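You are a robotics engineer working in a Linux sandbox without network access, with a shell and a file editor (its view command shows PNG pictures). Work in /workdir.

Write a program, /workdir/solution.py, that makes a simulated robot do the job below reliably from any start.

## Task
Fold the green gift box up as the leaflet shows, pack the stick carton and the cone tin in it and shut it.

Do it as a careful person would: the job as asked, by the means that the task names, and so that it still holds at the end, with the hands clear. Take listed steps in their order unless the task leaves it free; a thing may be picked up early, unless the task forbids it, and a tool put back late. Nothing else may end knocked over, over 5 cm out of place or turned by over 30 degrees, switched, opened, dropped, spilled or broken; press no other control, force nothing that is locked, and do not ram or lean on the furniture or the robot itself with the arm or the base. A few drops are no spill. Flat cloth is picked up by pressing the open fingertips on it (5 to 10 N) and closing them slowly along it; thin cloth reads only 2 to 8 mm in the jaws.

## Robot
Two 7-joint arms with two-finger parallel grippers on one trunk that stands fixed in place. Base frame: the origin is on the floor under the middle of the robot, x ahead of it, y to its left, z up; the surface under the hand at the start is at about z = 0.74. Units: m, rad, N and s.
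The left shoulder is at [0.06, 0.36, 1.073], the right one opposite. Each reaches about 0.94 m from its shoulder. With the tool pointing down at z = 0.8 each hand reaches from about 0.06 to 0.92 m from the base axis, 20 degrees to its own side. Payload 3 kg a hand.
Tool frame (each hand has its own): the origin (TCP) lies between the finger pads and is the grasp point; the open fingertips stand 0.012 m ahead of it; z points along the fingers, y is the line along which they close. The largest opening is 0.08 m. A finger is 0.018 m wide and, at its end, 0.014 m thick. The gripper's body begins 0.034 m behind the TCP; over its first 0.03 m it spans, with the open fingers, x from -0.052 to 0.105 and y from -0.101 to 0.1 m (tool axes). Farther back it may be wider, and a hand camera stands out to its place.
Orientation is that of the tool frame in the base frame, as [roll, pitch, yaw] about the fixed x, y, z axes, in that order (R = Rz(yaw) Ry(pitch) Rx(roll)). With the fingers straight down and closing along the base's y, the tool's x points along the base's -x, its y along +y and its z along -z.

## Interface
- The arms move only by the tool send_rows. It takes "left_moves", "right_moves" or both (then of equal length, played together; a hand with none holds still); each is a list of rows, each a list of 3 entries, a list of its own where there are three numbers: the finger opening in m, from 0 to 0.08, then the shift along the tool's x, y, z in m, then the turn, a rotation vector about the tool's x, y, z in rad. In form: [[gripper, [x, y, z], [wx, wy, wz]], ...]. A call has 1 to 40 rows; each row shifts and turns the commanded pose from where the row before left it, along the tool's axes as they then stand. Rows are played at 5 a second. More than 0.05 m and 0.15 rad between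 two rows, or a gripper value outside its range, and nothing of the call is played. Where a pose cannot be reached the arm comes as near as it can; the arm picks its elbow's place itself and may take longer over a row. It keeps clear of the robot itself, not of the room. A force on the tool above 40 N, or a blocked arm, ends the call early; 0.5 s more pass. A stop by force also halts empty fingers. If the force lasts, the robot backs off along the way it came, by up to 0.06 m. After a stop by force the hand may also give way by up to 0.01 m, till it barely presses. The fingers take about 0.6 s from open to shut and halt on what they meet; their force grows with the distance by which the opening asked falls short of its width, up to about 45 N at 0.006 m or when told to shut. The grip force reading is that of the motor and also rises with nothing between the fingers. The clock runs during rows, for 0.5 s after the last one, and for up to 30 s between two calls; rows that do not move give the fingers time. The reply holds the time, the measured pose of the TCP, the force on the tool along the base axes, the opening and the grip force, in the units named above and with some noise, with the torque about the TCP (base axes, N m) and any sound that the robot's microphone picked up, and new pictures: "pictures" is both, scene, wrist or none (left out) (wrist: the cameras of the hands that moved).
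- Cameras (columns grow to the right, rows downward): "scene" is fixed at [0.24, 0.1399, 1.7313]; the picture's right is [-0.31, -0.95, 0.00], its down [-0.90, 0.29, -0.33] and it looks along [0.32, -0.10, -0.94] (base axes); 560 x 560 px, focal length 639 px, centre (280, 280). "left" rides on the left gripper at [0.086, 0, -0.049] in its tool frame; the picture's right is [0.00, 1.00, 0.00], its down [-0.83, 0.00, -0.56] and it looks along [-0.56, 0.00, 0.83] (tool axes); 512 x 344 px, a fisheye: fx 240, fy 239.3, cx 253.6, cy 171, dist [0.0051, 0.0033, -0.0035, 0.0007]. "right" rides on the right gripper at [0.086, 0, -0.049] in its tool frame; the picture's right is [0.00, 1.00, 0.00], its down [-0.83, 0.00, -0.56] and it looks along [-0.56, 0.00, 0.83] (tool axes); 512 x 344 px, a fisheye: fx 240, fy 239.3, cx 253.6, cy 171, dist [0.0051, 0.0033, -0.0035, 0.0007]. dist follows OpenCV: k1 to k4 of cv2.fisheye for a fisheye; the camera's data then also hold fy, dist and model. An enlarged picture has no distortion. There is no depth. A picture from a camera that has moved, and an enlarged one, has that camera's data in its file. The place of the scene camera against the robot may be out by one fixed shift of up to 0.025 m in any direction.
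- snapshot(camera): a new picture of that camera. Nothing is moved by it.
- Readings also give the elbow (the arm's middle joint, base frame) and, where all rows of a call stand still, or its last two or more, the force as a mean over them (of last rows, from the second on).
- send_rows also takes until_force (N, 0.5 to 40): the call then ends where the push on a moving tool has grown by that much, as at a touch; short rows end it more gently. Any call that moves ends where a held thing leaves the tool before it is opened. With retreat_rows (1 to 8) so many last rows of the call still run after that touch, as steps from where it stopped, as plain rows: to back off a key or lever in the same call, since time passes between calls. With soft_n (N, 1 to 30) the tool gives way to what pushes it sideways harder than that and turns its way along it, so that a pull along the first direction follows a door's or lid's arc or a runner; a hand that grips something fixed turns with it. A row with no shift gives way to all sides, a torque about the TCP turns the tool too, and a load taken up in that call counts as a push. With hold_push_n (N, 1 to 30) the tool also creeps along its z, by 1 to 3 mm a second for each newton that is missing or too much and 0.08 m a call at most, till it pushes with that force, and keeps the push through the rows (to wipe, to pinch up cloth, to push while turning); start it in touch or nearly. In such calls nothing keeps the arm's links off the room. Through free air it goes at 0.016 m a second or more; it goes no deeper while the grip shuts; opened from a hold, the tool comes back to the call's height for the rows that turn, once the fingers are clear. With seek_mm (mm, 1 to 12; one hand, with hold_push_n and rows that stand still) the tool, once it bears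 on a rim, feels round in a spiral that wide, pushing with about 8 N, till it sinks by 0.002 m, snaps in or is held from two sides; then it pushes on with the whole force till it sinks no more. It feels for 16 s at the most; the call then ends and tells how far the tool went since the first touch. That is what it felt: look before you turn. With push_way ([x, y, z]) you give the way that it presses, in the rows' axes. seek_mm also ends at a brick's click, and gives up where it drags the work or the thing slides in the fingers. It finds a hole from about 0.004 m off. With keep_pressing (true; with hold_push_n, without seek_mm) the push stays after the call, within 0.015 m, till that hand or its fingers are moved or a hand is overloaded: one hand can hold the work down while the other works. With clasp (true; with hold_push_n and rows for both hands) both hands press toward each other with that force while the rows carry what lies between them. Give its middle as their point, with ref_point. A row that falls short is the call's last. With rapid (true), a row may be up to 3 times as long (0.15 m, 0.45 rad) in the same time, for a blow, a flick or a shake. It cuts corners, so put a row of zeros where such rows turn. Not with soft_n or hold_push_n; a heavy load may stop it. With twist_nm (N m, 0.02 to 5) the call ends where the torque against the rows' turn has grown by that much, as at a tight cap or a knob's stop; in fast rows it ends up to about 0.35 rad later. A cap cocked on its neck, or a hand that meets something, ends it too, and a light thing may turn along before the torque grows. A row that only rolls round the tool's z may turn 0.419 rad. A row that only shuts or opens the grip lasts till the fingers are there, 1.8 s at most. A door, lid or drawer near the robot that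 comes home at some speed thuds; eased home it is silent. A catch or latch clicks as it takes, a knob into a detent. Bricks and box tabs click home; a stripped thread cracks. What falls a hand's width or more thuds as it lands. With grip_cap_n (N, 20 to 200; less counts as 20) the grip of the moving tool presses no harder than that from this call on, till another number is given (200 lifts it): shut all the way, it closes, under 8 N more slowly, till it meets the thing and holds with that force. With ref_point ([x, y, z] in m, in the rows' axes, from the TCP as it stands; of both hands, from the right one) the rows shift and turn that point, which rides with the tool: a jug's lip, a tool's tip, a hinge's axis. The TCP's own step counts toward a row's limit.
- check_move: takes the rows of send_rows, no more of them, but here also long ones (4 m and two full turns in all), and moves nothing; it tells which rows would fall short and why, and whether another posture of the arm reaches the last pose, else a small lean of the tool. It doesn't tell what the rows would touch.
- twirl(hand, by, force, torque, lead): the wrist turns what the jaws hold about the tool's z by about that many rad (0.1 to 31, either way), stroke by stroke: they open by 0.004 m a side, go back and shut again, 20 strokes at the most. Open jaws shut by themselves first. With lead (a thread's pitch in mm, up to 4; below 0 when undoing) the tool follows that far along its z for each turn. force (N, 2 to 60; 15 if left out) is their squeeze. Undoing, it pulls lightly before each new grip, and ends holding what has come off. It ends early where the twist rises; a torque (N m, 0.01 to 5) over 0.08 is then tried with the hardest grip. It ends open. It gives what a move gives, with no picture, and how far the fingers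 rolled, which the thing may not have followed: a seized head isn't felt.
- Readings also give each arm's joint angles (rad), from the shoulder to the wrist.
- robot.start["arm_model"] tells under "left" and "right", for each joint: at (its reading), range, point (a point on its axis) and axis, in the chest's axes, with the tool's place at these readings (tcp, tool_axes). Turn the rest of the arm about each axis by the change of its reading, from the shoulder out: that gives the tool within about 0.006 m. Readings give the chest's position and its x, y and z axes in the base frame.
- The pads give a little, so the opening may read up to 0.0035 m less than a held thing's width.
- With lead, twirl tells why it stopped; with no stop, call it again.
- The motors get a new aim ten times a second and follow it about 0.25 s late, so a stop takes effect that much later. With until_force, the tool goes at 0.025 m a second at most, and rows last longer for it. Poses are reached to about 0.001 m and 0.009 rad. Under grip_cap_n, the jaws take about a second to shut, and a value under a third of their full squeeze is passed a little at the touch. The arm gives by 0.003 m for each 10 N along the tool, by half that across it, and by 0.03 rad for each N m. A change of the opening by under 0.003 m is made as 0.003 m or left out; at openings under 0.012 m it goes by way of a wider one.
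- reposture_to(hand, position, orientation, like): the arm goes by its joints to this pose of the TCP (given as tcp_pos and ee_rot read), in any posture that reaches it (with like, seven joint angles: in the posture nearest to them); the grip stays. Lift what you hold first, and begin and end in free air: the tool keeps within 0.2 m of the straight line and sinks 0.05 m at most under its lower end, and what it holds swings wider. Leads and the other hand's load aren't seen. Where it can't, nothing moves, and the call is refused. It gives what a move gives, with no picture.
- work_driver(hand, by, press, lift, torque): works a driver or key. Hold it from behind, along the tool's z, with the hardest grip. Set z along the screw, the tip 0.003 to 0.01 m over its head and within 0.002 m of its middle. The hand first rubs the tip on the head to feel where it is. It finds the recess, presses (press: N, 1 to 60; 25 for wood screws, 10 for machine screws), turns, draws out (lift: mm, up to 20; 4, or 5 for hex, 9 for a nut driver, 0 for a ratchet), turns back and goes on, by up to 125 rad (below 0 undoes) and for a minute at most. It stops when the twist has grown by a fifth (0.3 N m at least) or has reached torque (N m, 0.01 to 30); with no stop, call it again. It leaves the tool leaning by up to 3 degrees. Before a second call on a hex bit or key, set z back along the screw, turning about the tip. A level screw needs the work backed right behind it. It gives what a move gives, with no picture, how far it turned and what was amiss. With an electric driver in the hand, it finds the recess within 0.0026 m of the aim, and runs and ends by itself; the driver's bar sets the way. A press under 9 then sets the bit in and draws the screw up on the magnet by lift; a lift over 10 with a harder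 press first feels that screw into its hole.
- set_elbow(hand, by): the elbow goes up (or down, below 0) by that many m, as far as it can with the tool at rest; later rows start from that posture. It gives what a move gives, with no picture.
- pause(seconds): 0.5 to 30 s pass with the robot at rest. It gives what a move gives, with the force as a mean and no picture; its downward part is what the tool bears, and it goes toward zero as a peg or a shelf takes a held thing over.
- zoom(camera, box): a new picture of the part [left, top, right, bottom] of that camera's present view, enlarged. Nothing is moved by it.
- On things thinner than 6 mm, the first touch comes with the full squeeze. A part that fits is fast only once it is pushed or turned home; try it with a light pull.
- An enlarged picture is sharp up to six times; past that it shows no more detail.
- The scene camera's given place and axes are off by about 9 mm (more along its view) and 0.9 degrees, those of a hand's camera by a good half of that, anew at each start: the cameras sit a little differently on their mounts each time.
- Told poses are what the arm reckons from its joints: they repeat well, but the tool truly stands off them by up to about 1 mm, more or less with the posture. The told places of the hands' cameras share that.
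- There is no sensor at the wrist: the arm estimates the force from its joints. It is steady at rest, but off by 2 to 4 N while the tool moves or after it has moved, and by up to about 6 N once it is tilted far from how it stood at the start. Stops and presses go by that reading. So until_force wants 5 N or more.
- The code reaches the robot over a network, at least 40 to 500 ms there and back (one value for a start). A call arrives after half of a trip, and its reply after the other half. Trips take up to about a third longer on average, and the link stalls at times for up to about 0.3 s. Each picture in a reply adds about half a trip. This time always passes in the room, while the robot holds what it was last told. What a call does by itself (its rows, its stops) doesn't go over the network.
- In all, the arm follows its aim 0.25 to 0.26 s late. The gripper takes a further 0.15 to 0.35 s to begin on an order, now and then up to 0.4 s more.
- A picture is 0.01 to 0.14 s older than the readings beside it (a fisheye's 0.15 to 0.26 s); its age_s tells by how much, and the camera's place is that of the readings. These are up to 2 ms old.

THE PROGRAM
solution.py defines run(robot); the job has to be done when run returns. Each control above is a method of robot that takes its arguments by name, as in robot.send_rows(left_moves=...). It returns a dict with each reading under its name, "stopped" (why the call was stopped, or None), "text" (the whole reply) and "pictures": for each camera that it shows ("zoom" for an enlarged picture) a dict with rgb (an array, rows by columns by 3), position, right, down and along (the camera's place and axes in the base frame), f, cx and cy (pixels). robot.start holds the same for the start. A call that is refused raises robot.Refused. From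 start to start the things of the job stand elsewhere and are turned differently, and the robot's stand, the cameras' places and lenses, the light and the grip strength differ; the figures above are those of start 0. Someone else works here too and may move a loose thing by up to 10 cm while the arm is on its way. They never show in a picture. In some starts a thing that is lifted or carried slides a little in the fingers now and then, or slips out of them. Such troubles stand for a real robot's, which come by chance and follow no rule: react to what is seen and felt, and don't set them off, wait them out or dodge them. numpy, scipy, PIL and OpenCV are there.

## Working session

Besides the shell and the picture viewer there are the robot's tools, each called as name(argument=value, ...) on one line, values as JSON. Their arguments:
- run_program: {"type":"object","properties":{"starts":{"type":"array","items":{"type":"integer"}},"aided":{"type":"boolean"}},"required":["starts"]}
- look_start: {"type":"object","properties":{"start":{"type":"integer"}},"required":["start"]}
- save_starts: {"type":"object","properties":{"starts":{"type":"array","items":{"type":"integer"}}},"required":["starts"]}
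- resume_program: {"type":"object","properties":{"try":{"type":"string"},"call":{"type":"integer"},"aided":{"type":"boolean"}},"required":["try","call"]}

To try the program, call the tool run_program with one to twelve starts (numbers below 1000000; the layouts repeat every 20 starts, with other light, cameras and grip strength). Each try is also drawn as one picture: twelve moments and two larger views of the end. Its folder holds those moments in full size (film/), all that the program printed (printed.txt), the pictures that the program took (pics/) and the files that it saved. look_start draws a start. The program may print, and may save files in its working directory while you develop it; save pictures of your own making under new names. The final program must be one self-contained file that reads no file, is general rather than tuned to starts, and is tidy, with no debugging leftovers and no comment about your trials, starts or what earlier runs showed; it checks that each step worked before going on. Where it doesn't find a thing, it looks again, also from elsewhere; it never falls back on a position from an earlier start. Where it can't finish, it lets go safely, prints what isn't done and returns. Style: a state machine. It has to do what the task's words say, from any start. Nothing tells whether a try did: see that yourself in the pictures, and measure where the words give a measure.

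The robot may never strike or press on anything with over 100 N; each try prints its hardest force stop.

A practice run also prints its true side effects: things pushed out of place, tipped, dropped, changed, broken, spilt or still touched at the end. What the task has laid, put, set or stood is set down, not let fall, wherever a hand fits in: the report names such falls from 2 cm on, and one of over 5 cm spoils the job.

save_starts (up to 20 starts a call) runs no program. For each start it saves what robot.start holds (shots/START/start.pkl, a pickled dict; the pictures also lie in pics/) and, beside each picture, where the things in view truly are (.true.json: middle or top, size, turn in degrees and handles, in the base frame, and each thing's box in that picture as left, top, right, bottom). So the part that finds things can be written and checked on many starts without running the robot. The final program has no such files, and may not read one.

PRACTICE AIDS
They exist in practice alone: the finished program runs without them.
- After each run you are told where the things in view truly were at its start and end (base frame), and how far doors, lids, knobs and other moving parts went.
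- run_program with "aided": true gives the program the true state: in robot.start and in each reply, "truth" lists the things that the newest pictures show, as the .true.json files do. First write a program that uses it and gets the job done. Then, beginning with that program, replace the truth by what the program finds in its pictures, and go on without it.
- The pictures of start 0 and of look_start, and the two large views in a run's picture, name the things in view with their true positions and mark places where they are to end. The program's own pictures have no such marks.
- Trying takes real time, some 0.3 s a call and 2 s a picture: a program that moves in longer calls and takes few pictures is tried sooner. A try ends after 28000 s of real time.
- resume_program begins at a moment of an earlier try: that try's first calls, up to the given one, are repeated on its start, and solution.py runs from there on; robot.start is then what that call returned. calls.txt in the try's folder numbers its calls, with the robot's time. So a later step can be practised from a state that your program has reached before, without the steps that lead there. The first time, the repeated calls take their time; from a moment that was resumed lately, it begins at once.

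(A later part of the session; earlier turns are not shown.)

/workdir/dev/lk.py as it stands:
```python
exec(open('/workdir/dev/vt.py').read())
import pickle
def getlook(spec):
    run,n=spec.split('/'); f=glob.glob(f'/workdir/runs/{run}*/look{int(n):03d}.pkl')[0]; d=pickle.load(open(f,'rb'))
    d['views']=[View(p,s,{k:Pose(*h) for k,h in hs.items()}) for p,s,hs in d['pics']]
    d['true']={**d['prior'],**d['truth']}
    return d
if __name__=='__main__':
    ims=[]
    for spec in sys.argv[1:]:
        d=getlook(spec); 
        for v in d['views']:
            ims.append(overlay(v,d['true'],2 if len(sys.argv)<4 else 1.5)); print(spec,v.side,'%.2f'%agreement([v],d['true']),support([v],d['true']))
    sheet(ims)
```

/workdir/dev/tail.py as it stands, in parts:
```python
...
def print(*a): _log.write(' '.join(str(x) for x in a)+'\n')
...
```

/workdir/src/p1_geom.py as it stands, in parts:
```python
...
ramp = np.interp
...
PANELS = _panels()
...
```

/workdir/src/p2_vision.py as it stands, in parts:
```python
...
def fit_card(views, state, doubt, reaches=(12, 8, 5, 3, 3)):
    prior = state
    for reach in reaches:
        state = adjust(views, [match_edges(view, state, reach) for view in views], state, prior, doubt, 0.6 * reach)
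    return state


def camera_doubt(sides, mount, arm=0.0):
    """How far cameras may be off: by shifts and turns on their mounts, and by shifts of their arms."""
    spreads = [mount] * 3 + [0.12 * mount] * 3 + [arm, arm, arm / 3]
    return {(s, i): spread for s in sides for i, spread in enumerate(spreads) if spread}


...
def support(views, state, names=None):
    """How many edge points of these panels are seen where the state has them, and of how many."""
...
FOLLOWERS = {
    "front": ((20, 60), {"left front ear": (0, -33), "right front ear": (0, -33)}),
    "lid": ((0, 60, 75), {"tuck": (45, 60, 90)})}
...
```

```bash
cd /workdir && sed -n 1,40p runs/098_start1/calls.txt | cut -c1-200 | sed -n 24,36p; echo; grep -E "^#(6[0-9]|7[0-9]|9[2-9]|10[0-9]) " runs/098_start5/moves.txt | cut -c1-250
```

```text
24 49.0 s send_rows
25 49.2 s snapshot
26 49.4 s snapshot
27 51.2 s send_rows
28 53.7 s send_rows
29 55.4 s send_rows
30 60.0 s send_rows
31 61.9 s send_rows
32 62.1 s snapshot
33 62.3 s snapshot
34 62.5 s snapshot
35 66.0 s send_rows
36 69.5 s send_rows

#60 120s reach_front:1368 l [322. -38.  92.] e[ 0.6 -0.1  0. ] F[2. 2. 2.] w25.6 j[ 0.7  0.3  0.2  2.5 -0.2  0.4  1. ] r [490. -48.  83.] e[-0.1 -0.1  0.5] F[ 2. -2. -2.] w70.4 j[ 0.1  0.6  0.5  2.  -0.   1.  -2.5]
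#63 124s pin:1052 l [322. -38.  92.] e[-0.1 -0.1  0. ] F[2. 1. 2.] w25.6 j[ 0.7  0.3  0.2  2.5 -0.2  0.4  1. ] r [483. -49.   7.] e[ 5.5  1.7 10.8] F[ 4.  0. 24.] w70.5 j[ 0.1  0.7  0.4  2.  -0.1  0.9 -2.5]
#64 125s reach_front:1375 l [326. -38.  62.] e[0.  0.2 0. ] F[1. 1. 3.] w25.6 j[ 0.7  0.4  0.2  2.4 -0.2  0.4  1.1] r [483. -49.   7.] e[ 5.5  1.7 10.8] F[ 3.  1. 25.] w70.5 j[ 0.1  0.7  0.4  2.  -0.1  0.9 -2.5]
#66 127s reach_front:1378 l [338. -39.  26.] e[ 0.1 -0.5 -0.5] F[ 2. -0.  2.] w25.6 j[ 0.8  0.5  0.2  2.4 -0.2  0.3  1.1] r [483. -49.   7.] e[ 5.4  1.7 10.8] F[ 3.  0. 25.] w70.5 j[ 0.1  0.7  0.4  2.  -0.1  0.9 -2.5]
#67 129s touch_table:1044 l [339. -39.   9.] e[-0.2  0.2  0.3] F[2. 2. 3.] w25.6 j[ 0.8  0.5  0.1  2.4 -0.3  0.3  1.1] r [483. -49.   7.] e[ 5.4  1.7 10.8] F[ 4.  0. 24.] w70.5 j[ 0.1  0.7  0.4  2.  -0.1  0.9 -2.5]
#68 130s feel_front_edge:1354 l [340. -39.  12.] e[-0.2  0.2 -0.1] F[1. 1. 2.] w25.6 j[ 0.8  0.5  0.1  2.4 -0.3  0.3  1.1] r [483. -49.   7.] e[ 5.4  1.7 10.8] F[ 4. -0. 24.] w70.5 j[ 0.1  0.7  0.4  2.  -0.1  0.9 -2.5]
#69 133s feel_front_edge:1356 l [347. -40.  12.] e[-3.8  0.3 -1.2] F[-8.  1.  2.] w25.7 j[ 0.8  0.5  0.1  2.4 -0.3  0.3  1.1] r [483. -49.   7.] e[ 5.3  1.7 10.8] F[ 4. -0. 24.] w70.5 j[ 0.1  0.7  0.4  2.  -0.1  0.9 -2.5]
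#71 141s front:1416 l [340. -39.  25.] e[-0.1 -0.2 -0.7] F[2. 1. 1.] w25.6 j[ 0.9  0.5  0.   2.4 -0.3  0.2  1.2] r [483. -49.   7.] e[ 6.1  1.6 10.9] F[ 4.  1. 27.] w70.4 j[ 0.1  0.7  0.4  2.  -0.1  0.9 -2.5]
#72 142s front:1418 l [330. -39.  31.] e[-0.9 -0.  -0.2] F[1. 0. 0.] w25.6 j[ 0.9  0.4  0.   2.4 -0.3  0.2  1.2] r [483. -49.   7.] e[ 6.1  1.6 10.9] F[ 4.  0. 28.] w70.4 j[ 0.1  0.7  0.4  2.  -0.1  0.9 -2.5]
#73 144s unpin:1058 l [330. -39.  31.] e[-0.4 -0.3 -0.4] F[0. 0. 1.] w25.6 j[ 0.9  0.4  0.   2.4 -0.3  0.2  1.2] r [489. -48.  33.] e[-0.3 -0.6 -0.8] F[ 0. -1. -0.] w70.4 j[ 0.1  0.7  0.5  2.  -0.1  0.9 -2.5]
#74 147s pin:1052 l [330. -39.  31.] e[-0.6 -0.3 -0.3] F[0. 0. 1.] w25.6 j[ 0.9  0.4  0.   2.4 -0.3  0.2  1.2] r [503. -50.  10.] e[3.5 1.3 7.9] F[ 3. -1. 20.] w70.5 j[ 0.1  0.8  0.4  1.9 -0.1  0.9 -2.5]
#75 153s front:1427 l [443. -45.  26.] e[-0.7 -0.6 -0.8] F[1. 1. 1.] w25.6 j[ 1.6  0.8 -0.7  2.3 -0.6 -0.1  1.6] r [503. -50.  10.] e[5.4 0.4 7.9] F[ 3. -3. 19.] w70.3 j[ 0.1  0.8  0.4  1.9 -0.1  0.9 -2.5]
#77 177s front:1430 l [349. -40. 140.] e[-1.2 -0.9 -0.3] F[ 2.  0. -0.] w25.6 j[ 1.3  0.2 -0.3  2.5 -0.2  0.4  1.1] r [503. -50.  10.] e[4.5 0.6 7.8] F[ 3. -4. 18.] w70.3 j[ 0.1  0.8  0.4  1.9 -0.1  0.9 -2.5]
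#92 201s overlook:1007 l [477. 205. 222.] e[ 0.6 -0.1  0.4] F[ 2. -1.  3.] w79.6 j[ 0.3 -0.2  0.   2.6  0.3  0.7 -1.1] r [ 448. -299.  222.] e[ 0.8 -0.2  0.4] F[ 1. -1. -1.] w80.0 j[ 0.1 -0.3  0.   2.7  0.3  0.7 -1.2]
#93 204s reach_front:1367 l [324. -39. 142.] e[-0.8  0.  -0.2] F[2. 0. 2.] w25.6 j[ 0.5  0.1  0.4  2.5 -0.1  0.5  1. ] r [ 508. -190.  162.] e[-0.2  0.2  0.6] F[-2. -1. -0.] w70.0 j[ 0.2  0.1  0.2  2.5 -0.   0.6 -1.3]
#94 207s reach_front:1368 l [324. -39.  92.] e[-0.2 -0.5 -0.1] F[0. 0. 2.] w25.6 j[ 0.6  0.3  0.4  2.5 -0.3  0.4  1.1] r [492. -49.  83.] e[ 0.5 -0.1 -0.3] F[-0.  0.  1.] w70.0 j[ 0.1  0.6  0.4  2.   0.   1.  -2.5]
#97 212s pin:1052 l [324. -39.  92.] e[-0.3 -0.3 -0.1] F[ 0. -1.  2.] w25.6 j[ 0.6  0.3  0.4  2.5 -0.3  0.4  1.1] r [486. -51.   7.] e[ 6.5  1.6 10.9] F[ 6.  1. 27.] w69.8 j[ 0.2  0.7  0.4  2.  -0.   0.9 -2.5]
#98 212s reach_front:1375 l [329. -40.  62.] e[-0.3  0.  -0.4] F[0. 1. 2.] w25.6 j[ 0.6  0.4  0.3  2.4 -0.3  0.4  1.1] r [486. -51.   7.] e[ 6.5  1.6 10.9] F[ 6.  1. 28.] w69.8 j[ 0.2  0.7  0.4  2.  -0.   0.9 -2.5]
#100 214s reach_front:1378 l [341. -39.  26.] e[-0.6  0.3  0. ] F[1. 1. 1.] w25.6 j[ 0.6  0.5  0.2  2.4 -0.4  0.3  1.2] r [486. -51.   7.] e[ 6.4  1.6 10.9] F[ 6.  1. 28.] w69.8 j[ 0.2  0.7  0.4  2.  -0.   0.9 -2.5]
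#101 217s touch_table:1044 l [342. -39.   9.] e[-0.5 -0.5  0.1] F[1. 0. 4.] w25.6 j[ 0.7  0.5  0.2  2.4 -0.4  0.3  1.2] r [486. -51.   7.] e[ 6.4  1.6 10.9] F[ 6.  1. 27.] w69.8 j[ 0.2  0.7  0.4  2.  -0.   0.9 -2.5]
#102 218s feel_front_edge:1354 l [343. -39.  12.] e[-0.1 -0.5  0.2] F[1. 0. 0.] w25.6 j[ 0.7  0.5  0.2  2.4 -0.4  0.3  1.2] r [486. -51.   7.] e[ 6.4  1.6 10.9] F[ 6.  1. 27.] w69.8 j[ 0.2  0.7  0.4  2.  -0.   0.9 -2.5]
#103 220s feel_front_edge:1356 l [350. -40.  12.] e[-3.1  0.1 -1. ] F[-8.  0.  2.] w25.5 j[ 0.7  0.5  0.2  2.4 -0.4  0.3  1.2] r [486. -51.   7.] e[ 6.4  1.6 10.9] F[ 6.  1. 27.] w69.8 j[ 0.2  0.7  0.4  2.  -0.   0.9 -2.5]
#104 225s front:1416 l [343. -39.  25.] e[-0.1  0.1 -0.3] F[ 4. -0.  2.] w25.6 j[ 0.8  0.5  0.1  2.4 -0.5  0.2  1.3] r [486. -51.   7.] e[ 6.4  1.6 10.9] F[ 6.  1. 27.] w69.8 j[ 0.2  0.7  0.4  2.  -0.   0.9 -2.5]
#105 226s front:1418 l [333. -39.  31.] e[ 0.6 -0.2 -0.4] F[3. 1. 1.] w25.6 j[ 0.8  0.4  0.1  2.4 -0.5  0.3  1.3] r [486. -51.   7.] e[ 6.4  1.6 10.9] F[ 6.  0. 27.] w69.8 j[ 0.2  0.7  0.4  2.  -0.   0.9 -2.5]
#106 228s unpin:1058 l [333. -39.  31.] e[ 0.9 -0.2 -0.6] F[3. 1. 1.] w25.6 j[ 0.8  0.4  0.1  2.4 -0.5  0.3  1.3] r [492. -49.  33.] e[-0.   0.3 -0.1] F[ 0.  2. -0.] w70.0 j[ 0.2  0.7  0.4  2.  -0.   0.9 -2.5]
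#107 231s pin:1052 l [333. -39.  31.] e[ 0.6 -0.2 -0.5] F[2. 0. 1.] w25.6 j[ 0.8  0.4  0.1  2.4 -0.5  0.3  1.3] r [506. -51.  10.] e[4.1 1.7 7.8] F[ 2.  0. 18.] w70.0 j[ 0.2  0.7  0.4  1.9 -0.   0.9 -2.5]
#108 237s front:1427 l [447. -46.  26.] e[-4.1 -0.9  7.3] F[-12.   7.  21.] w25.7 j[ 1.6  0.7 -0.8  2.3 -0.6 -0.1  1.6] r [506. -51.  10.] e[4.6 1.5 7.8] F[ 3.  1. 17.] w70.0 j[ 0.2  0.7  0.4  1.9 -0.   0.9 -2.5]
```

```bash
cd /workdir && grep -E "^#(17[5-9]|18[0-9]|19[0-9]|20[0-2]|21[4-9]|22[0-2]) " runs/098_start5/moves.txt | sed -e 's/ j\[[^]]*\]//g' | cut -c1-150
```

```text
#175 438s pinch:1061 l [470. 312. 222.] e[-0.1 -0.3  0.2] F[ 1. -0.  1.] w79.9 r [590.   9. 210.] e[ 0.1  0.  -0.3] F[ 0. -0. -1.] w2.7
#176 441s hold_tuck:1090 l [470. 312. 222.] e[ 0.  -0.4 -0. ] F[2. 0. 1.] w79.9 r [537.   9. 213.] e[0.3 0.2 2.9] F[2. 2. 5.] w2.7
#178 443s fold_side:1528 l [480. 333. 108.] e[ 0.3  0.6 -0.1] F[-1.  0.  3.] w0.0 r [537.   9. 213.] e[0.1 0.2 2.9] F[-0.  1.  5.] w2.7
#179 448s lift_side:1520 l [480. 278.  27.] e[-0.2  0.5  0.2] F[1. 4. 1.] w0.0 r [537.   9. 213.] e[ 1.5 -1.7  4. ] F[ 1. -6.  8.] w2.7
#181 458s fold_side:1533 l [472. 218.  96.] e[-0.2  0.1  0.3] F[ 2. -0.  3.] w64.3 r [537.   9. 213.] e[ 0.5 -0.4  2.9] F[-1. -1.  5.] w2.7
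#182 463s fold_side:1535 l [472. 165.  36.] e[-0.1 -0.2 -0.1] F[ 1. -2.  5.] w64.6 r [537.   9. 213.] e[ 0.4 -0.3  2.9] F[-1. -0.  5.] w2.7
#183 466s lock_side:1563 l [472. 164.  36.] e[ 0. -1.  1.] F[ 0. -2.  4.] w18.3 r [537.   9. 213.] e[0.1 1.  2.9] F[-2.  4.  4.] w2.7
#184 470s squeeze:1555 l [472. 164.  40.] e[-0.3 -0.2 -0.1] F[2. 1. 2.] w15.0 r [537.   9. 213.] e[0.2 0.6 3. ] F[-1.  2.  5.] w2.7
#185 473s squeeze:1555 l [472. 164.  40.] e[-0.4  0.9  0.5] F[0. 2. 2.] w9.7 r [537.   9. 213.] e[0.3 0.1 3. ] F[-1.  2.  5.] w2.7
#186 476s press:1558 l [472. 165.  26.] e[ 0.4 -1.   5.5] F[-2.  1. 16.] w14.9 r [537.   9. 213.] e[-0.2  0.7  2.7] F[-1.  3.  4.] w2.7
#187 480s press_pinched:1561 l [472. 165.  24.] e[ 0.8 -0.5  7.5] F[-4.  2. 24.] w12.9 r [537.   9. 213.] e[-0.3  0.6  2.7] F[-1.  2.  4.] w2.7
#188 483s press_pinched:1561 l [472. 165.  24.] e[ 1.  -0.6  7.5] F[-5.  2. 23.] w13.3 r [537.   9. 213.] e[-0.3  0.6  2.6] F[-1.  3.  4.] w2.7
#189 486s squeeze:1555 l [472. 164.  40.] e[-0.3  0.8 -0.6] F[1. 3. 0.] w9.1 r [537.   9. 213.] e[ 0.3 -0.1  2.6] F[0. 2. 3.] w2.7
#190 490s press:1558 l [472. 165.  26.] e[-0.3 -1.2  5.7] F[-5. -0. 20.] w13.4 r [537.   9. 213.] e[-0.1  0.2  2.6] F[-0.  3.  3.] w2.7
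#191 493s press_pinched:1561 l [472. 165.  24.] e[ 0.  -1.   7.7] F[-2.  2. 24.] w13.0 r [537.   9. 213.] e[-0.2  0.1  2.6] F[0. 3. 3.] w2.7
#192 496s press_pinched:1561 l [472. 165.  24.] e[ 0.2 -0.9  7.6] F[-4.  3. 23.] w13.5 r [537.   9. 213.] e[-0.1  0.1  2.5] F[0. 4. 3.] w2.7
#193 499s squeeze:1555 l [472. 164.  40.] e[-0.6  0.6 -0.6] F[-1.  2.  1.] w9.1 r [537.   9. 213.] e[ 0.3 -0.3  2.5] F[0. 1. 3.] w2.7
#194 502s press:1558 l [472. 165.  26.] e[ 0.7 -0.4  5.8] F[-3.  1. 20.] w13.1 r [537.   9. 213.] e[ 0.  -0.4  2.5] F[-0.  1.  4.] w2.7
#195 506s press_pinched:1561 l [472. 165.  24.] e[ 0.9 -0.7  7.7] F[-4.  2. 22.] w12.8 r [537.   9. 213.] e[-0.1 -0.4  2.5] F[-0.  1.  4.] w2.7
#196 509s press_pinched:1561 l [472. 165.  24.] e[ 1.  -0.6  7.7] F[-4.  1. 24.] w12.8 r [537.   9. 213.] e[-0.1 -0.4  2.5] F[-0.  1.  4.] w2.7
#197 511s lock_side:1577 l [472. 165. 142.] e[-1.   0.2 -1.4] F[1. 0. 1.] w49.8 r [537.   9. 213.] e[ 0.3 -0.4  2.4] F[ 0. -1.  4.] w2.7
#198 514s overlook:1007 l [470. 313. 222.] e[-0.4 -0.9 -1.2] F[ 1. -1.  0.] w79.8 r [537.   9. 213.] e[ 0.4 -0.4  2.4] F[-0. -0.  4.] w2.7
#200 519s release_tuck:1097 l [470. 313. 222.] e[-0.   0.4 -0.1] F[1. 0. 2.] w79.8 r [ 491. -142.  282.] e[ 0.3 -0.6 -1.2] F[ 0.  0. -1.] w79.8
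#201 521s overlook:1007 l [470. 313. 222.] e[-0.2  0.3  0.1] F[1. 1. 3.] w79.8 r [ 469. -192.  222.] e[ 0.2 -0.7 -1. ] F[ 2.  0. -0.] w79.8
#214 537s hold_tuck:1090 l [468. 312. 222.] e[-0.2 -0.1  0.1] F[ 0. -0.  1.] w79.8 r [535.   8. 213.] e[ 0.7 -0.1  2.8] F[ 1. -1.  5.] w2.7
#216 541s gather_side:1541 l [470. 268. 122.] e[-0.1  0.1 -0.1] F[0. 1. 0.] w47.9 r [535.   8. 213.] e[ 0.8 -0.2  2.8] F[ 2. -1.  6.] w2.7
#217 549s gather_side:1542 l [470. 148.  36.] e[-0.2 -0.4 -0.1] F[ 2. -2.  4.] w48.0 r [535.   8. 213.] e[ 0.8 -0.3  2.8] F[ 1. -2.  5.] w2.7
#218 552s lock_side:1563 l [470. 161.  36.] e[-0.   1.4 -0.2] F[-1.  2.  4.] w9.2 r [535.   8. 213.] e[ 0.8 -1.2  2.5] F[ 1. -3.  4.] w2.7
#219 556s press:1558 l [470. 162.  26.] e[ 1.3 -0.3  4.4] F[-3.  1. 15.] w13.2 r [535.   8. 213.] e[ 0.4 -0.8  2.5] F[ 1. -2.  3.] w2.7
#220 558s lock_side:1575 l [470. 162.  22.] e[ 1.4 -1.   7.6] F[-5.  2. 23.] w13.6 r [535.   8. 213.] e[ 0.2 -1.2  2.7] F[ 1. -2.  3.] w2.7
#221 560s lock_side:1577 l [470. 162. 142.] e[-0.1  0.9 -0.2] F[ 2. -1. -1.] w49.6 r [535.   8. 213.] e[ 0.5 -0.8  2.7] F[ 1. -4.  3.] w2.7
#222 562s overlook:1007 l [468. 311. 222.] e[-0.4  0.4 -0. ] F[1. 0. 1.] w79.6 r [535.   8. 213.] e[ 0.5 -0.8  2.7] F[ 1. -3.  3.] w2.7
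```

```bash
cd /workdir && python3 dev/lk.py 098_start5/208 098_start5/315 && sed -n 1,270p src/p2_vision.py | sed -n 95,215p
```

```text
098_start5/208 -1 0.73 (np.int64(99), np.int64(135))
098_start5/208 1 0.86 (np.int64(145), np.int64(169))
098_start5/315 -1 0.94 (np.int64(131), np.int64(139))
098_start5/315 1 0.73 (np.int64(93), np.int64(127))
    return nearest


Matches = namedtuple("Matches", "panels points pixels normals weights found")


def match_edges(view, state, reach):
    """Pairs the card's edges that should show in a view with the nearest end of the green."""
    arranged, origin = arrange(state), view.camera(state)[0]
    upper = np.einsum("ni,ni->n", origin - arranged[1], arranged[0][:, :, 2]) > CARD / 2
    height = np.where(upper[EDGE_PANEL], CARD, 0.0)
    points, outward = np.c_[EDGE_XY, height], np.c_[EDGE_OUT, 0 * height]

    def pixels_of(shift):
        return view.project(state, place(arranged, EDGE_PANEL, points + shift))

    world, pixels = place(arranged, EDGE_PANEL, points), pixels_of(0)
    way = pixels_of(np.cross(outward, (0, 0, 1))) - pixels
    normals = unit(np.c_[way[:, 1], -way[:, 0]] + 1e-9)
    spread = np.sum((pixels - pixels_of(-10 * outward)) * normals, axis=1)
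    normals *= np.sign(spread)[:, None]
    cut_face = np.sum((pixels_of(np.outer(CARD - 2 * height, (0, 0, 1))) - pixels) * normals, axis=1)
    distance = np.linalg.norm(world - origin, axis=1)
    usable = view.inside(pixels) & (abs(spread) > 2.0) & ~view.hidden(state, world)
    usable &= card_distance(arranged, origin, unit(world - origin)) > distance - 5
    beyond = np.minimum(*(card_distance(arranged, origin, view.rays(state, pixels + k * normals)) for k in (1.5, 4.0)))
    usable &= np.isinf(beyond) | (EDGE_CUT & (cut_face > 1.8) & (beyond > distance + 20))
    pixels, normals = pixels[usable], normals[usable]
    if not len(pixels):
        return Matches(EDGE_PANEL[usable], points[usable], pixels, normals, np.zeros(0), np.zeros(0, bool))

    offsets = np.arange(-reach - 2, reach + 2.1, 0.5)
    line = pixels[:, None, :] + offsets[None, :, None] * normals[:, None, :]
    green, greenness = view.sample(view.green, line), view.sample(view.greenness, line)
    drop = green[:, 2:-6] - green[:, 6:-2]
    ends = (greenness[:, :-8] > GREEN) & (np.minimum(greenness[:, 6:-2], greenness[:, 8:]) < GREEN)
    ends &= view.inside(line[:, 8:], 1) & (drop > 1.5)
    ends[:, 1:-1] &= (drop[:, 1:-1] >= drop[:, :-2]) & (drop[:, 1:-1] >= drop[:, 2:])
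    ends[:, [0, -1]] = False
    best = np.argmax(ends * drop / (1 + (2 * offsets[4:-4] / reach) ** 2), axis=1).clip(1, drop.shape[1] - 2)
    before, peak, after = (drop[np.arange(len(best)), best + k] for k in (-1, 0, 1))
    offset = offsets[4:-4][best] + (0.25 * (before - after) / (before - 2 * peak + after - 1e-6)).clip(-0.5, 0.5)
    blur = np.where(EDGE_CUT, 0.4, 1.2)[usable] * view.focal[0] / distance[usable]
    return Matches(EDGE_PANEL[usable], points[usable], pixels + offset[:, None] * normals, normals,
                   1 / np.hypot(0.5, blur), ends.any(axis=1))


def misfit(view, state, arranged, matches):
    seen = view.project(state, place(arranged, matches.panels, matches.points))
    return np.sum((seen - matches.pixels) * matches.normals, axis=1) * matches.weights


def adjust(views, matches, state, prior, doubt, tolerance):
    """Moves the entries of the state named in `doubt` to suit the matched edges.

    `doubt` tells how far each may lie from the prior; misfits beyond the tolerance count little.
    """
    matches = [Matches(*(column[m.found] for column in m)) for m in matches]
    spread = vec(*doubt.values())
    x, expected = (vec(*(source.get(k, 0.0) for k in doubt)) for source in (state, prior))

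    def errors(values):
        trial = {**state, **dict(zip(doubt, values))}
        arranged = arrange(trial)
        return np.concatenate([misfit(v, trial, arranged, m) for v, m in zip(views, matches)])

    for _ in range(2):
        error = errors(x)
        slope = np.array([errors(x + step) - error for step in 0.01 * np.eye(len(x))]).T / 0.01
        weight = 0.15 / (1 + (error / tolerance) ** 2) ** 2
        normal = slope.T @ (weight[:, None] * slope) + np.diag(spread ** -2)
        x = x - np.linalg.solve(normal, slope.T @ (weight * error) + (x - expected) / spread ** 2)
    return {**state, **dict(zip(doubt, x))}


def fit_card(views, state, doubt, reaches=(12, 8, 5, 3, 3)):
    prior = state
    for reach in reaches:
        state = adjust(views, [match_edges(view, state, reach) for view in views], state, prior, doubt, 0.6 * reach)
    return state


def camera_doubt(sides, mount, arm=0.0):
    """How far cameras may be off: by shifts and turns on their mounts, and by shifts of their arms."""
    spreads = [mount] * 3 + [0.12 * mount] * 3 + [arm, arm, arm / 3]
    return {(s, i): spread for s in sides for i, spread in enumerate(spreads) if spread}


def calibrate(views, state):
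    """Finds the flat card and the errors of the cameras' mounts from views taken all round it."""
    matches = []
    for view in views:
        own = fit_card([view], state, camera_doubt([view.side], 15), (16, 12, 9, 6, 4, 3))
        matches.append(match_edges(view, own, 3))
    doubt, prior = {"x": 50, "y": 50, "yaw": 20, **camera_doubt(NAME, 5, 1)}, {k: state[k] for k in ("x", "y", "yaw")}
    for tolerance in (100, 10, 4):
        state = adjust(views, matches, state, prior, doubt, tolerance)
    return state


def support(views, state, names=None):
    """How many edge points of these panels are seen where the state has them, and of how many."""
    numbers = [i for i, name in enumerate(PANELS) if names is None or name in names]
    arranged, hits, count = arrange(state), 0, 0
    for view in views:
        matches = match_edges(view, state, 3)
        mine = np.isin(matches.panels, numbers)
        hits += np.sum(mine & matches.found & (abs(misfit(view, state, arranged, matches)) < 2.2))
        count += np.sum(mine)
    return hits, count


def agreement(views, state, names=None):
    hits, count = support(views, state, names)
    return hits / max(count, 12)


def search_card(views, state, span, yaw_span):
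    """The place within reach of the state's at which the card covers the most green."""
    shape = place(arrange({**state, "x": 0, "y": 0, "yaw": 0}), FACE_PANEL, np.c_[FACE_XY, 0 * FACE_PANEL + 1.5])
    evidence = [cv2.blur(view.evidence(state), (5, 5)) for view in views]
```

View /workdir/tmp/sheet.png

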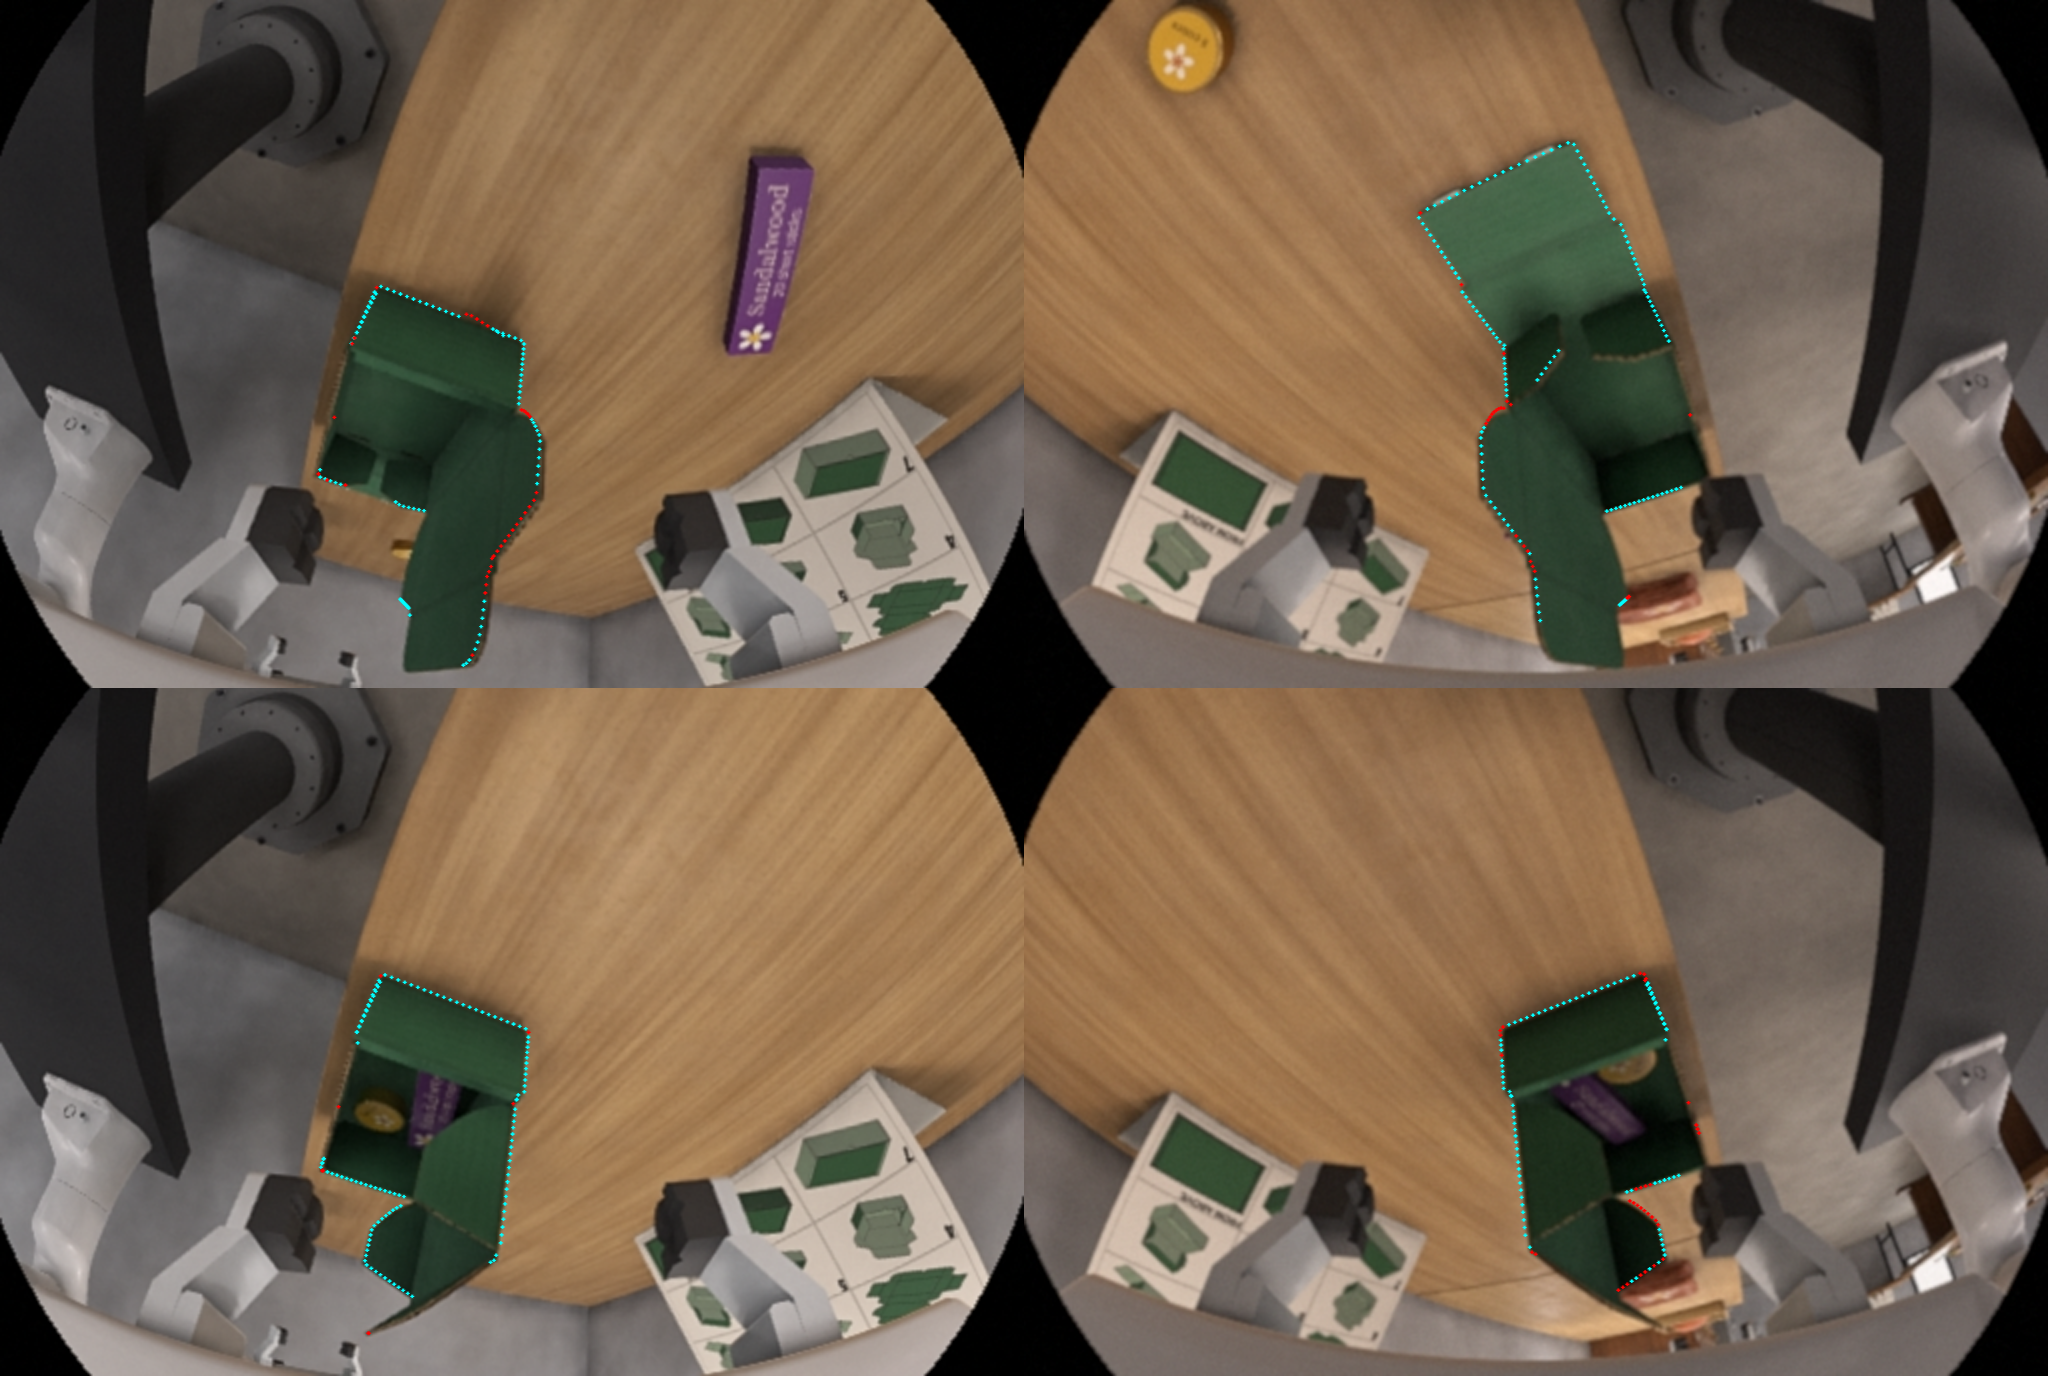

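```bash
cd /workdir && sed -n 215,270p src/p2_vision.py; cat dev/i4.py; grep -h "tuck=" runs/09[3-8]*/log.txt | cut -c1-130; grep -h "lid=" runs/09[3-8]*/log.txt | cut -c1-130 | tail -6
```

```text
    evidence = [cv2.blur(view.evidence(state), (5, 5)) for view in views]
    step, yaw_step = span / 14, min(7.5, yaw_span / 3)
    for count, yaw_count in ((14, round(yaw_span / yaw_step)), (4, 3), (4, 3)):
        spots = step * np.mgrid[-count:count + 1, -count:count + 1, 0:1].reshape(3, -1).T
        spots += (state["x"], state["y"], 0)
        yaws = state["yaw"] + yaw_step * np.arange(-yaw_count, yaw_count + 1)
        scores = [sum(view.sample(image, view.project(state, spots[:, None] + shape @ turn(z=yaw).T)).sum(axis=1)
                      for view, image in zip(views, evidence)) for yaw in yaws]
        i, j = np.unravel_index(np.argmax(scores), np.shape(scores))
        state = {**state, "x": spots[j, 0], "y": spots[j, 1], "yaw": wrap(yaws[i])}
        step, yaw_step = step / 3, yaw_step / 2.5
    return state


FOLLOWERS = {
    "front": ((20, 60), {"left front ear": (0, -33), "right front ear": (0, -33)}),
    "lid": ((0, 60, 75), {"tuck": (45, 60, 90)})}


def scan_fold(views, state, name, low, high):
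    """The state with the angle, within a range, at which a panel's edges are borne out best.

    Some panels tell by their angle how far their followers are folded.
    """
    knots, followers = FOLLOWERS.get(name, ((), {}))
    carried = [name]
    for other, panel in PANELS.items():
        if panel.parent in carried or name == "pitch":
            carried.append(other)

    def folded(angle):
        return {**state, name: angle, **{other: ramp(angle, knots, angles) for other, angles in followers.items()}}

    def score(trial):
        hits, count = support(views, trial, carried)
        return hits - 0.4 * count

    return max(state, *map(folded, np.arange(low, high + 1, 3.0 if len(carried) == 1 else 2.0)), key=score)


def follow_card(views, state, slack, scan):
    """The card's state in new views, also where the card has been pushed meanwhile."""
    wobble = camera_doubt([view.side for view in views], 0.7, 0.7)
    doubt = {"x": 8, "y": 8, "yaw": 3, **slack, **wobble}
    for pushed in (False, True):
        trial = search_card(views, state, 140, 45) if pushed else state
        if scan:
            trial = fit_card(views, trial, doubt, (10, 6, 4))
            for name, (low, high) in scan.items():
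                trial = scan_fold(views, trial, name, low, high)
        trial = fit_card(views, trial, doubt)
        if agreement(views, trial) > 0.6:
            return {**trial, **{key: state[key] for key in wobble}}
    raise Trouble("the box was not seen clearly")


exec(open('/workdir/dev/lk.py').read().split("if __name__")[0])
for spec in sys.argv[1:]:
    d=getlook(spec)
    try: e=follow_card(d['views'],dict(d['prior']),d['slack'],d['scan'] or {}); builtins.print(spec,'%.2f'%agreement(d['views'],e),{k:(round(d['true'].get(k,0)),round(e.get(k,0))) for k in ('x','y',*(d['scan'] or {}),'left front ear','tuck')})
    except Trouble as t: builtins.print(spec,t)
  look #329 719s ag 0.95 at [497.6  61.2 -82.1] cpu 0.9 err [-0.2 -0.2] 0.7 tuck=42/48 lw=96/92
  look #269 615s ag 0.94 at [481.9  58.5 -89.2] cpu 1.6 err [0.2 0.3] 0.1 tuck=43/44
  look #315 791s ag 0.72 at [477.9  61.3 -89. ] cpu 1.6 err [-0.6 -0.4] 0.2 tuck=43/78 lw=95/103
  look #355 778s ag 0.96 at [490.9  60.6 -81.2] cpu 1.0 err [-0.4 -0. ] 0.8 lid=91/86 rw=94/98
  look #362 782s ag 0.96 at [490.9  60.5 -81.2] cpu 1.2 err [-0.3 -0.1] 0.8 lid=91/85
  look #372 810s ag 0.96 at [491.   60.8 -81.2] cpu 1.2 err [-0.4  0.1] 1.0 lid=91/86
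[pinched 28] #211 l: e[0.2 0.2 3.1] F[-3. -0.  7.] w2.7 r: e[1.5 0.8 0.1] F[2. 0. 0.] w9.3 | ri=100.0 ro=90.0 rt=80.4 rfe=89.6 rbe
  look #279 644s ag 0.98 at [470.2  57.5 -89.3] cpu 2.3 err [0.1 0.6] -0.0 lid=91/86 lw=93/98
  look #325 820s ag 0.97 at [464.4  60.2 -89.3] cpu 2.4 err [-0.9  0.1] -0.1 lid=90/85 lw=95/103
```

```bash
cd /workdir && cat src/p2b_things.py | sed -n 1,155p; cat dev/i5.py
```

```text
CELL = 3
GRID = np.dstack([*np.mgrid[99:1100:CELL, -801:800:CELL], np.zeros((334, 534))]).astype(float)

Item = namedtuple("Item", "name length width")
CARTON, TIN = Item("stick carton", 150.0, 36.0), Item("cone tin", 50.0, 50.0)
ITEM_HEIGHT = 18.0
Sighting = namedtuple("Sighting", "frame whole distance")
Desk = namedtuple("Desk", "edge end foot middle bare")


def top_view(view, state, height):
    """A picture laid out on the table's grid, and the cells that it shows."""
    points = GRID + (0, 0, height)
    pixels = view.project(state, points)
    image = cv2.remap(cv2.GaussianBlur(view.rgb, (0, 0), 0.7), pixels.astype(np.float32), None, cv2.INTER_LINEAR)
    shown = view.inside(pixels) & (np.linalg.norm(points - view.origin, axis=2) < 3.2 * view.origin[2])
    hidden = view.hidden(state, points[::2, ::2].reshape(-1, 3)).reshape(points[::2, ::2].shape[:2])
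    return image + 1, shown & ~np.kron(hidden, np.ones((2, 2), bool)) & (image.max(axis=2) > 14)


def grown(mask, radius):
    """A mask of the grid made wider by a radius, or narrower by a negative one."""
    if radius < 0:
        return ~grown(~mask, -radius)
    return cv2.distanceTransform((~mask).astype(np.uint8), cv2.DIST_L2, 5) <= radius / CELL


def footprint(frame, low, high):
    """The cells under a rectangle given in a frame's axes."""
    local = frame.local(GRID)[..., :2]
    return ((local >= low) & (local <= high)).all(axis=2)


def under_card(frame):
    """The cells under the flat card."""
    return panel_at(frame.local(GRID).reshape(-1, 3)[:, :2]).reshape(GRID.shape[:2]) >= 0


def under_item(item, frame):
    half = vec(item.length, item.width) / 2
    return footprint(frame, -half, half)


def colour_shares(image, shown):
    """How much warmer and yellower each cell is than the wood in the view."""
    r, g, b = cv2.split(image)
    warm, yellow = (r - b) / (r + b), (g - b) / (g + b)
    wood = shown & (r > 1.05 * g) & (g > b)
    if wood.sum() < 200:
        return warm - 0.35, yellow - 0.22
    wood &= warm >= np.percentile(warm[wood], 50)
    return warm - np.median(warm[wood]), yellow - np.median(yellow[wood])


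def item_cells(item, image, shown):
    """The cells that surely have an item's colour, and those that may belong to it, glare included."""
    r, g, b = cv2.split(image)
    if item is CARTON:
        sure = (b > 1.25 * g) & (r > 1.1 * g) & (b > 0.85 * r) & shown
        return sure, ((b - g) / (r + g + b) > -0.03) & (r > 0.95 * g) & grown(sure, 25)
    yellow = colour_shares(image, shown)[1]
    sure = (yellow > 0.1) & (r > g) & shown
    return sure, sure | (((g > 220) | (yellow < -0.04) & (g > b + 10)) & (r >= g) & grown(sure, 40))


def fit_item(view, state, item, frame, floor):
    """The place near a frame at which an item's edges show best, and the share of them that show."""
    if item is TIN:
        normals = cs(np.arange(0, 360, 7.5)).T
        rim = normals * item.width / 2
    else:
        rim, way = along_outline(vec((1, 1), (-1, 1), (-1, -1), (1, -1)) * (item.length, item.width) / 2, 5)
        normals = way[:, ::-1] * (1, -1)
    near = np.sum((frame.local(view.origin)[:2] - rim) * normals, axis=1) > 0.15 * view.origin[2]
    edges = np.insert(np.r_[rim, rim[near]], 2, floor + ITEM_HEIGHT * (np.arange(len(rim) + near.sum()) < len(rim)), axis=1)
    across = np.insert(np.r_[normals, normals[near]], 2, 0, axis=1)
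    across *= max(1.0, 1.2 * np.linalg.norm(frame.o - view.origin) / view.focal[0])
    shades = np.log(cv2.GaussianBlur(view.rgb, (0, 0), 0.6) + 15)

    def contrast(shifts, yaw):
        sides = [view.project(state, frame.o + shifts[:, None] + (edges + k * across) @ turn(z=yaw).T) for k in (-1, 1)]
        inner, outer = (cv2.remap(shades, side.astype(np.float32), None, cv2.INTER_LINEAR) for side in sides)
        step = inner - outer
        return np.abs(step - 0.5 * step.mean(axis=2, keepdims=True)).max(axis=2) * view.inside(sides[1])

    for count, step in ((7, 2.0), (3, 0.6)):
        shifts = step * np.mgrid[-count:count + 1, -count:count + 1, 0:1].reshape(3, -1).T
        yaws = frame.yaw + (step * np.arange(-2, 3) if item is CARTON else np.zeros(1))
        scores = np.array([np.tanh(contrast(shifts, yaw) / 0.2).mean(axis=1) for yaw in yaws])
        i, j = np.unravel_index(np.argmax(scores), scores.shape)
        frame = Frame(*(frame.o + shifts[j])[:2], yaws[i])
    return frame, np.mean(contrast(np.zeros((1, 3)), frame.yaw) > 0.06)


def sight_item(view, state, item, region, floor=0.0):
    """Where a view shows an item within a region of the grid, or None."""
    image, shown = top_view(view, state, floor + ITEM_HEIGHT / 2)
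    sure, body = item_cells(item, image, shown)
    body = cv2.morphologyEx((body & shown & region).astype(np.uint8), cv2.MORPH_CLOSE, np.ones((3, 3)))
    count, labels = cv2.connectedComponents(body)
    votes = np.bincount(labels[sure | (image[..., 1] > 220)], minlength=count)
    for label in 1 + np.argsort(-votes[1:])[:3]:
        if votes[label] * CELL ** 2 < 600:
            break
        centre, size, yaw = cv2.minAreaRect(GRID[labels == label][:, :2].astype(np.float32))
        frame = Frame(*centre, wrap(yaw + 90 * (size[1] > size[0]), 180))
        distance = np.linalg.norm(frame.o - view.origin)
        excess = vec(max(size), min(size)) - (item.length, item.width)
        if excess.max() < 15 + ITEM_HEIGHT * distance / view.origin[2]:
            fitted, share = fit_item(view, state, item, frame, floor)
            whole = share > 0.8 and excess.min() > -20
            return Sighting(fitted if whole else frame, whole, distance)
    return None


def best_sighting(views, state, item, region, floor=0.0):
    sightings = [s for s in (sight_item(v, state, item, region, floor) for v in views) if s]
    return min(sightings, key=lambda s: (not s.whole, s.distance), default=None)


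def map_desk(views, state):
    """The table's front edge and right end, the leaflet's foot and middle, and the bare wood."""
    seen, wood, pale = np.zeros((3, *GRID.shape[:2]))
    for view in views:
        image, shown = top_view(view, state, 0)
        warm = colour_shares(image, shown)[0]
        r, g, b = cv2.split(image)
        plain = shown & ((g - np.maximum(r, b)) / (g + 12) < GREEN / 2)
        seen += shown
        wood += plain & (warm > -0.14)
        pale += plain & (warm < -0.18)
    card = grown(under_card(frame_of(state)), 12)
    bare, other = (wood > 0.5 * seen) & ~card, (pale > 0.5 * seen) & ~card
    xs, ys = GRID[:, 0, 0], GRID[0, :, 1]

    def step_up(mask, span, columns, depth):
        """The x within a span at which a mask sets in most clearly, and how clearly."""
        rows = mask[:, columns].sum(axis=1)
        rise = [rows[i:i + depth].mean() - rows[i - depth:i].mean() if span[0] < x < span[1] else 0
                for i, x in enumerate(xs)]
        return xs[np.argmax(rise)], max(rise) * CELL

    edge, width = step_up(1.0 * bare - other, (140, 480), abs(ys) < 450, 6)
    if width < 250:
        raise Trouble("the table's edge was not seen")
    foot, width = step_up(1.0 * other - bare, (edge + 350, min(edge + 580, 1050)), abs(ys) < 380, 4)
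    strip = other[(xs > foot) & (xs < foot + 15)].any(axis=0) & (abs(ys) < 420)
    if width < 200 or not strip.any():
        raise Trouble("the leaflet was not seen")
    middle, depth = np.mean(np.percentile(ys[strip], (2, 98))), (xs > edge + 20) & (xs < foot)
    beyond = (other[depth].sum(axis=0) > np.maximum(2 * bare[depth].sum(axis=0), 15)) & (ys < middle - 450)
    bare = grown(grown(bare | card, 9), -9)
    return Desk(edge, ys[beyond].max() if beyond.any() else middle - 600, foot, middle, bare)


exec(open('/workdir/dev/items.py').read())
def inbox(run,ck,pics,T):
    st=pickle.load(open(f'/workdir/runs/{run}/ck{ck:03d}.pkl','rb'))['card']; box=frame_of(st)
    for p in pics:
        v=load(glob.glob(f'/workdir/runs/{run}/pics/{p}_[lr]*.png')[0])
        for item,t in zip((TIN,CARTON),T):
            s=sight_item(v,st,item,footprint(box,(-105,-58),(105,58)),CARD)
            builtins.print(run,p,item.name,s and (s.whole,s.frame.o[:2]-t,box.local(s.frame.o)[:2],round(wrap(s.frame.yaw-box.yaw,180))))
inbox('094_start7',199,(238,243),((465,14),(502,63)))
inbox('093_start0',223,sys.argv[1:],((464,14),(501,61)))
```

```bash
cd /workdir && cat > dev/i6.py <<'EOF'
exec(open('/workdir/dev/lk.py').read().split("if __name__")[0])
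for spec in sys.argv[1:]:
    d=getlook(spec); views=d['views']; doubt={"x": 8, "y": 8, "yaw": 3, **d['slack'], **camera_doubt([v.side for v in views],.7,.7)}
    st=fit_card(views,dict(d['prior']),doubt,(10,6,4))
    for name,(lo,hi) in (d['scan'] or {}).items():
        knots, followers = FOLLOWERS.get(name, ((), {})); carried=[name]
        for o,p in PANELS.items():
            if p.parent in carried or name=='pitch': carried.append(o)
        def sc(t): h,c=support(views,t,carried); return f'{h-.4*c:.0f}({c})'
        builtins.print(spec,name,'true %.0f prior %.0f fit %.0f'%(d['true'].get(name,-1),d['prior'][name],st[name]),sc(st),'|',' '.join(f'{a}:'+sc({**st,name:a,**{o:ramp(a,knots,g) for o,g in followers.items()}}) for a in (range(70,93,2) if name=='lid' else range(lo,hi+1,6))))
EOF
export OMP_NUM_THREADS=1; python3 dev/i6.py 098_start5/315 098_start1/269 098_start5/325 098_start1/279 098_start5/208 098_start1/138
```

```text
098_start5/315 tuck true 43 prior 43 fit 43 -1(2) | 0:-10(25) 6:-12(29) 12:-14(35) 18:-17(43) 24:-14(36) 30:-12(31) 36:-14(36) 42:-1(2) 48:0(0) 54:-1(2) 60:-9(22) 66:-21(82) 72:-4(134) 78:3(131)
098_start1/269 tuck true 43 prior 43 fit 44 6(17) | 0:-24(61) 6:-36(90) 12:-36(90) 18:-36(90) 24:-34(86) 30:-26(66) 36:-25(62) 42:-11(41) 48:-2(4) 54:-1(2) 60:-2(5) 66:-20(66) 72:-11(120) 78:-19(139)
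098_start5/325 lid true 90 prior 90 fit 88 68(123) | 70:32(131) 72:37(119) 74:40(113) 76:43(111) 78:45(108) 80:53(114) 82:75(143) 84:84(149) 86:81(142) 88:67(123) 90:49(92) 92:48(89)
098_start1/279 lid true 91 prior 90 fit 87 101(175) | 70:30(138) 72:36(125) 74:38(120) 76:38(122) 78:40(118) 80:57(142) 82:85(177) 84:97(192) 86:108(192) 88:92(166) 90:84(176) 92:92(155)
098_start5/208 left outer true 90 prior 50 fit 57 -6(47) | 0:-28(69) 6:-28(70) 12:-28(71) 18:-19(48) 24:-28(69) 30:-26(68) 36:-21(54) 42:-20(53) 48:4(48) 54:1(31) 60:1(30) 66:13(47) 72:16(45) 78:14(44) 84:8(59) 90:15(57)
098_start1/138 right back ear true 74 prior 72 fit 73 17(29) | -40:-10(25) -34:-10(25) -28:-10(24) -22:-9(23) -16:-8(21) -10:-9(25) -4:-9(24) 2:-8(25) 8:-7(26) 14:-7(28) 20:-9(30) 26:-5(12) 32:-3(12) 38:-3(12) 44:-3(12) 50:-8(28) 56:3(39) 62:5(38) 68:9(35) 74:17(29) 80:12(25) 86:7(22) 92:7(21) 98:7(19)
098_start1/138 right front ear true 85 prior 82 fit 82 10(20) | -40:-16(43) -34:-15(41) -28:-13(38) -22:-12(35) -16:-8(25) -10:-6(19) -4:-1(2) 2:-2(6) 8:-4(11) 14:-4(11) 20:-8(19) 26:-2(45) 32:-5(39) 38:-4(39) 44:1(32) 50:3(32) 56:4(33) 62:5(33) 68:9(24) 74:11(20) 80:11(20) 86:9(19) 92:8(19) 98:9(19)
```

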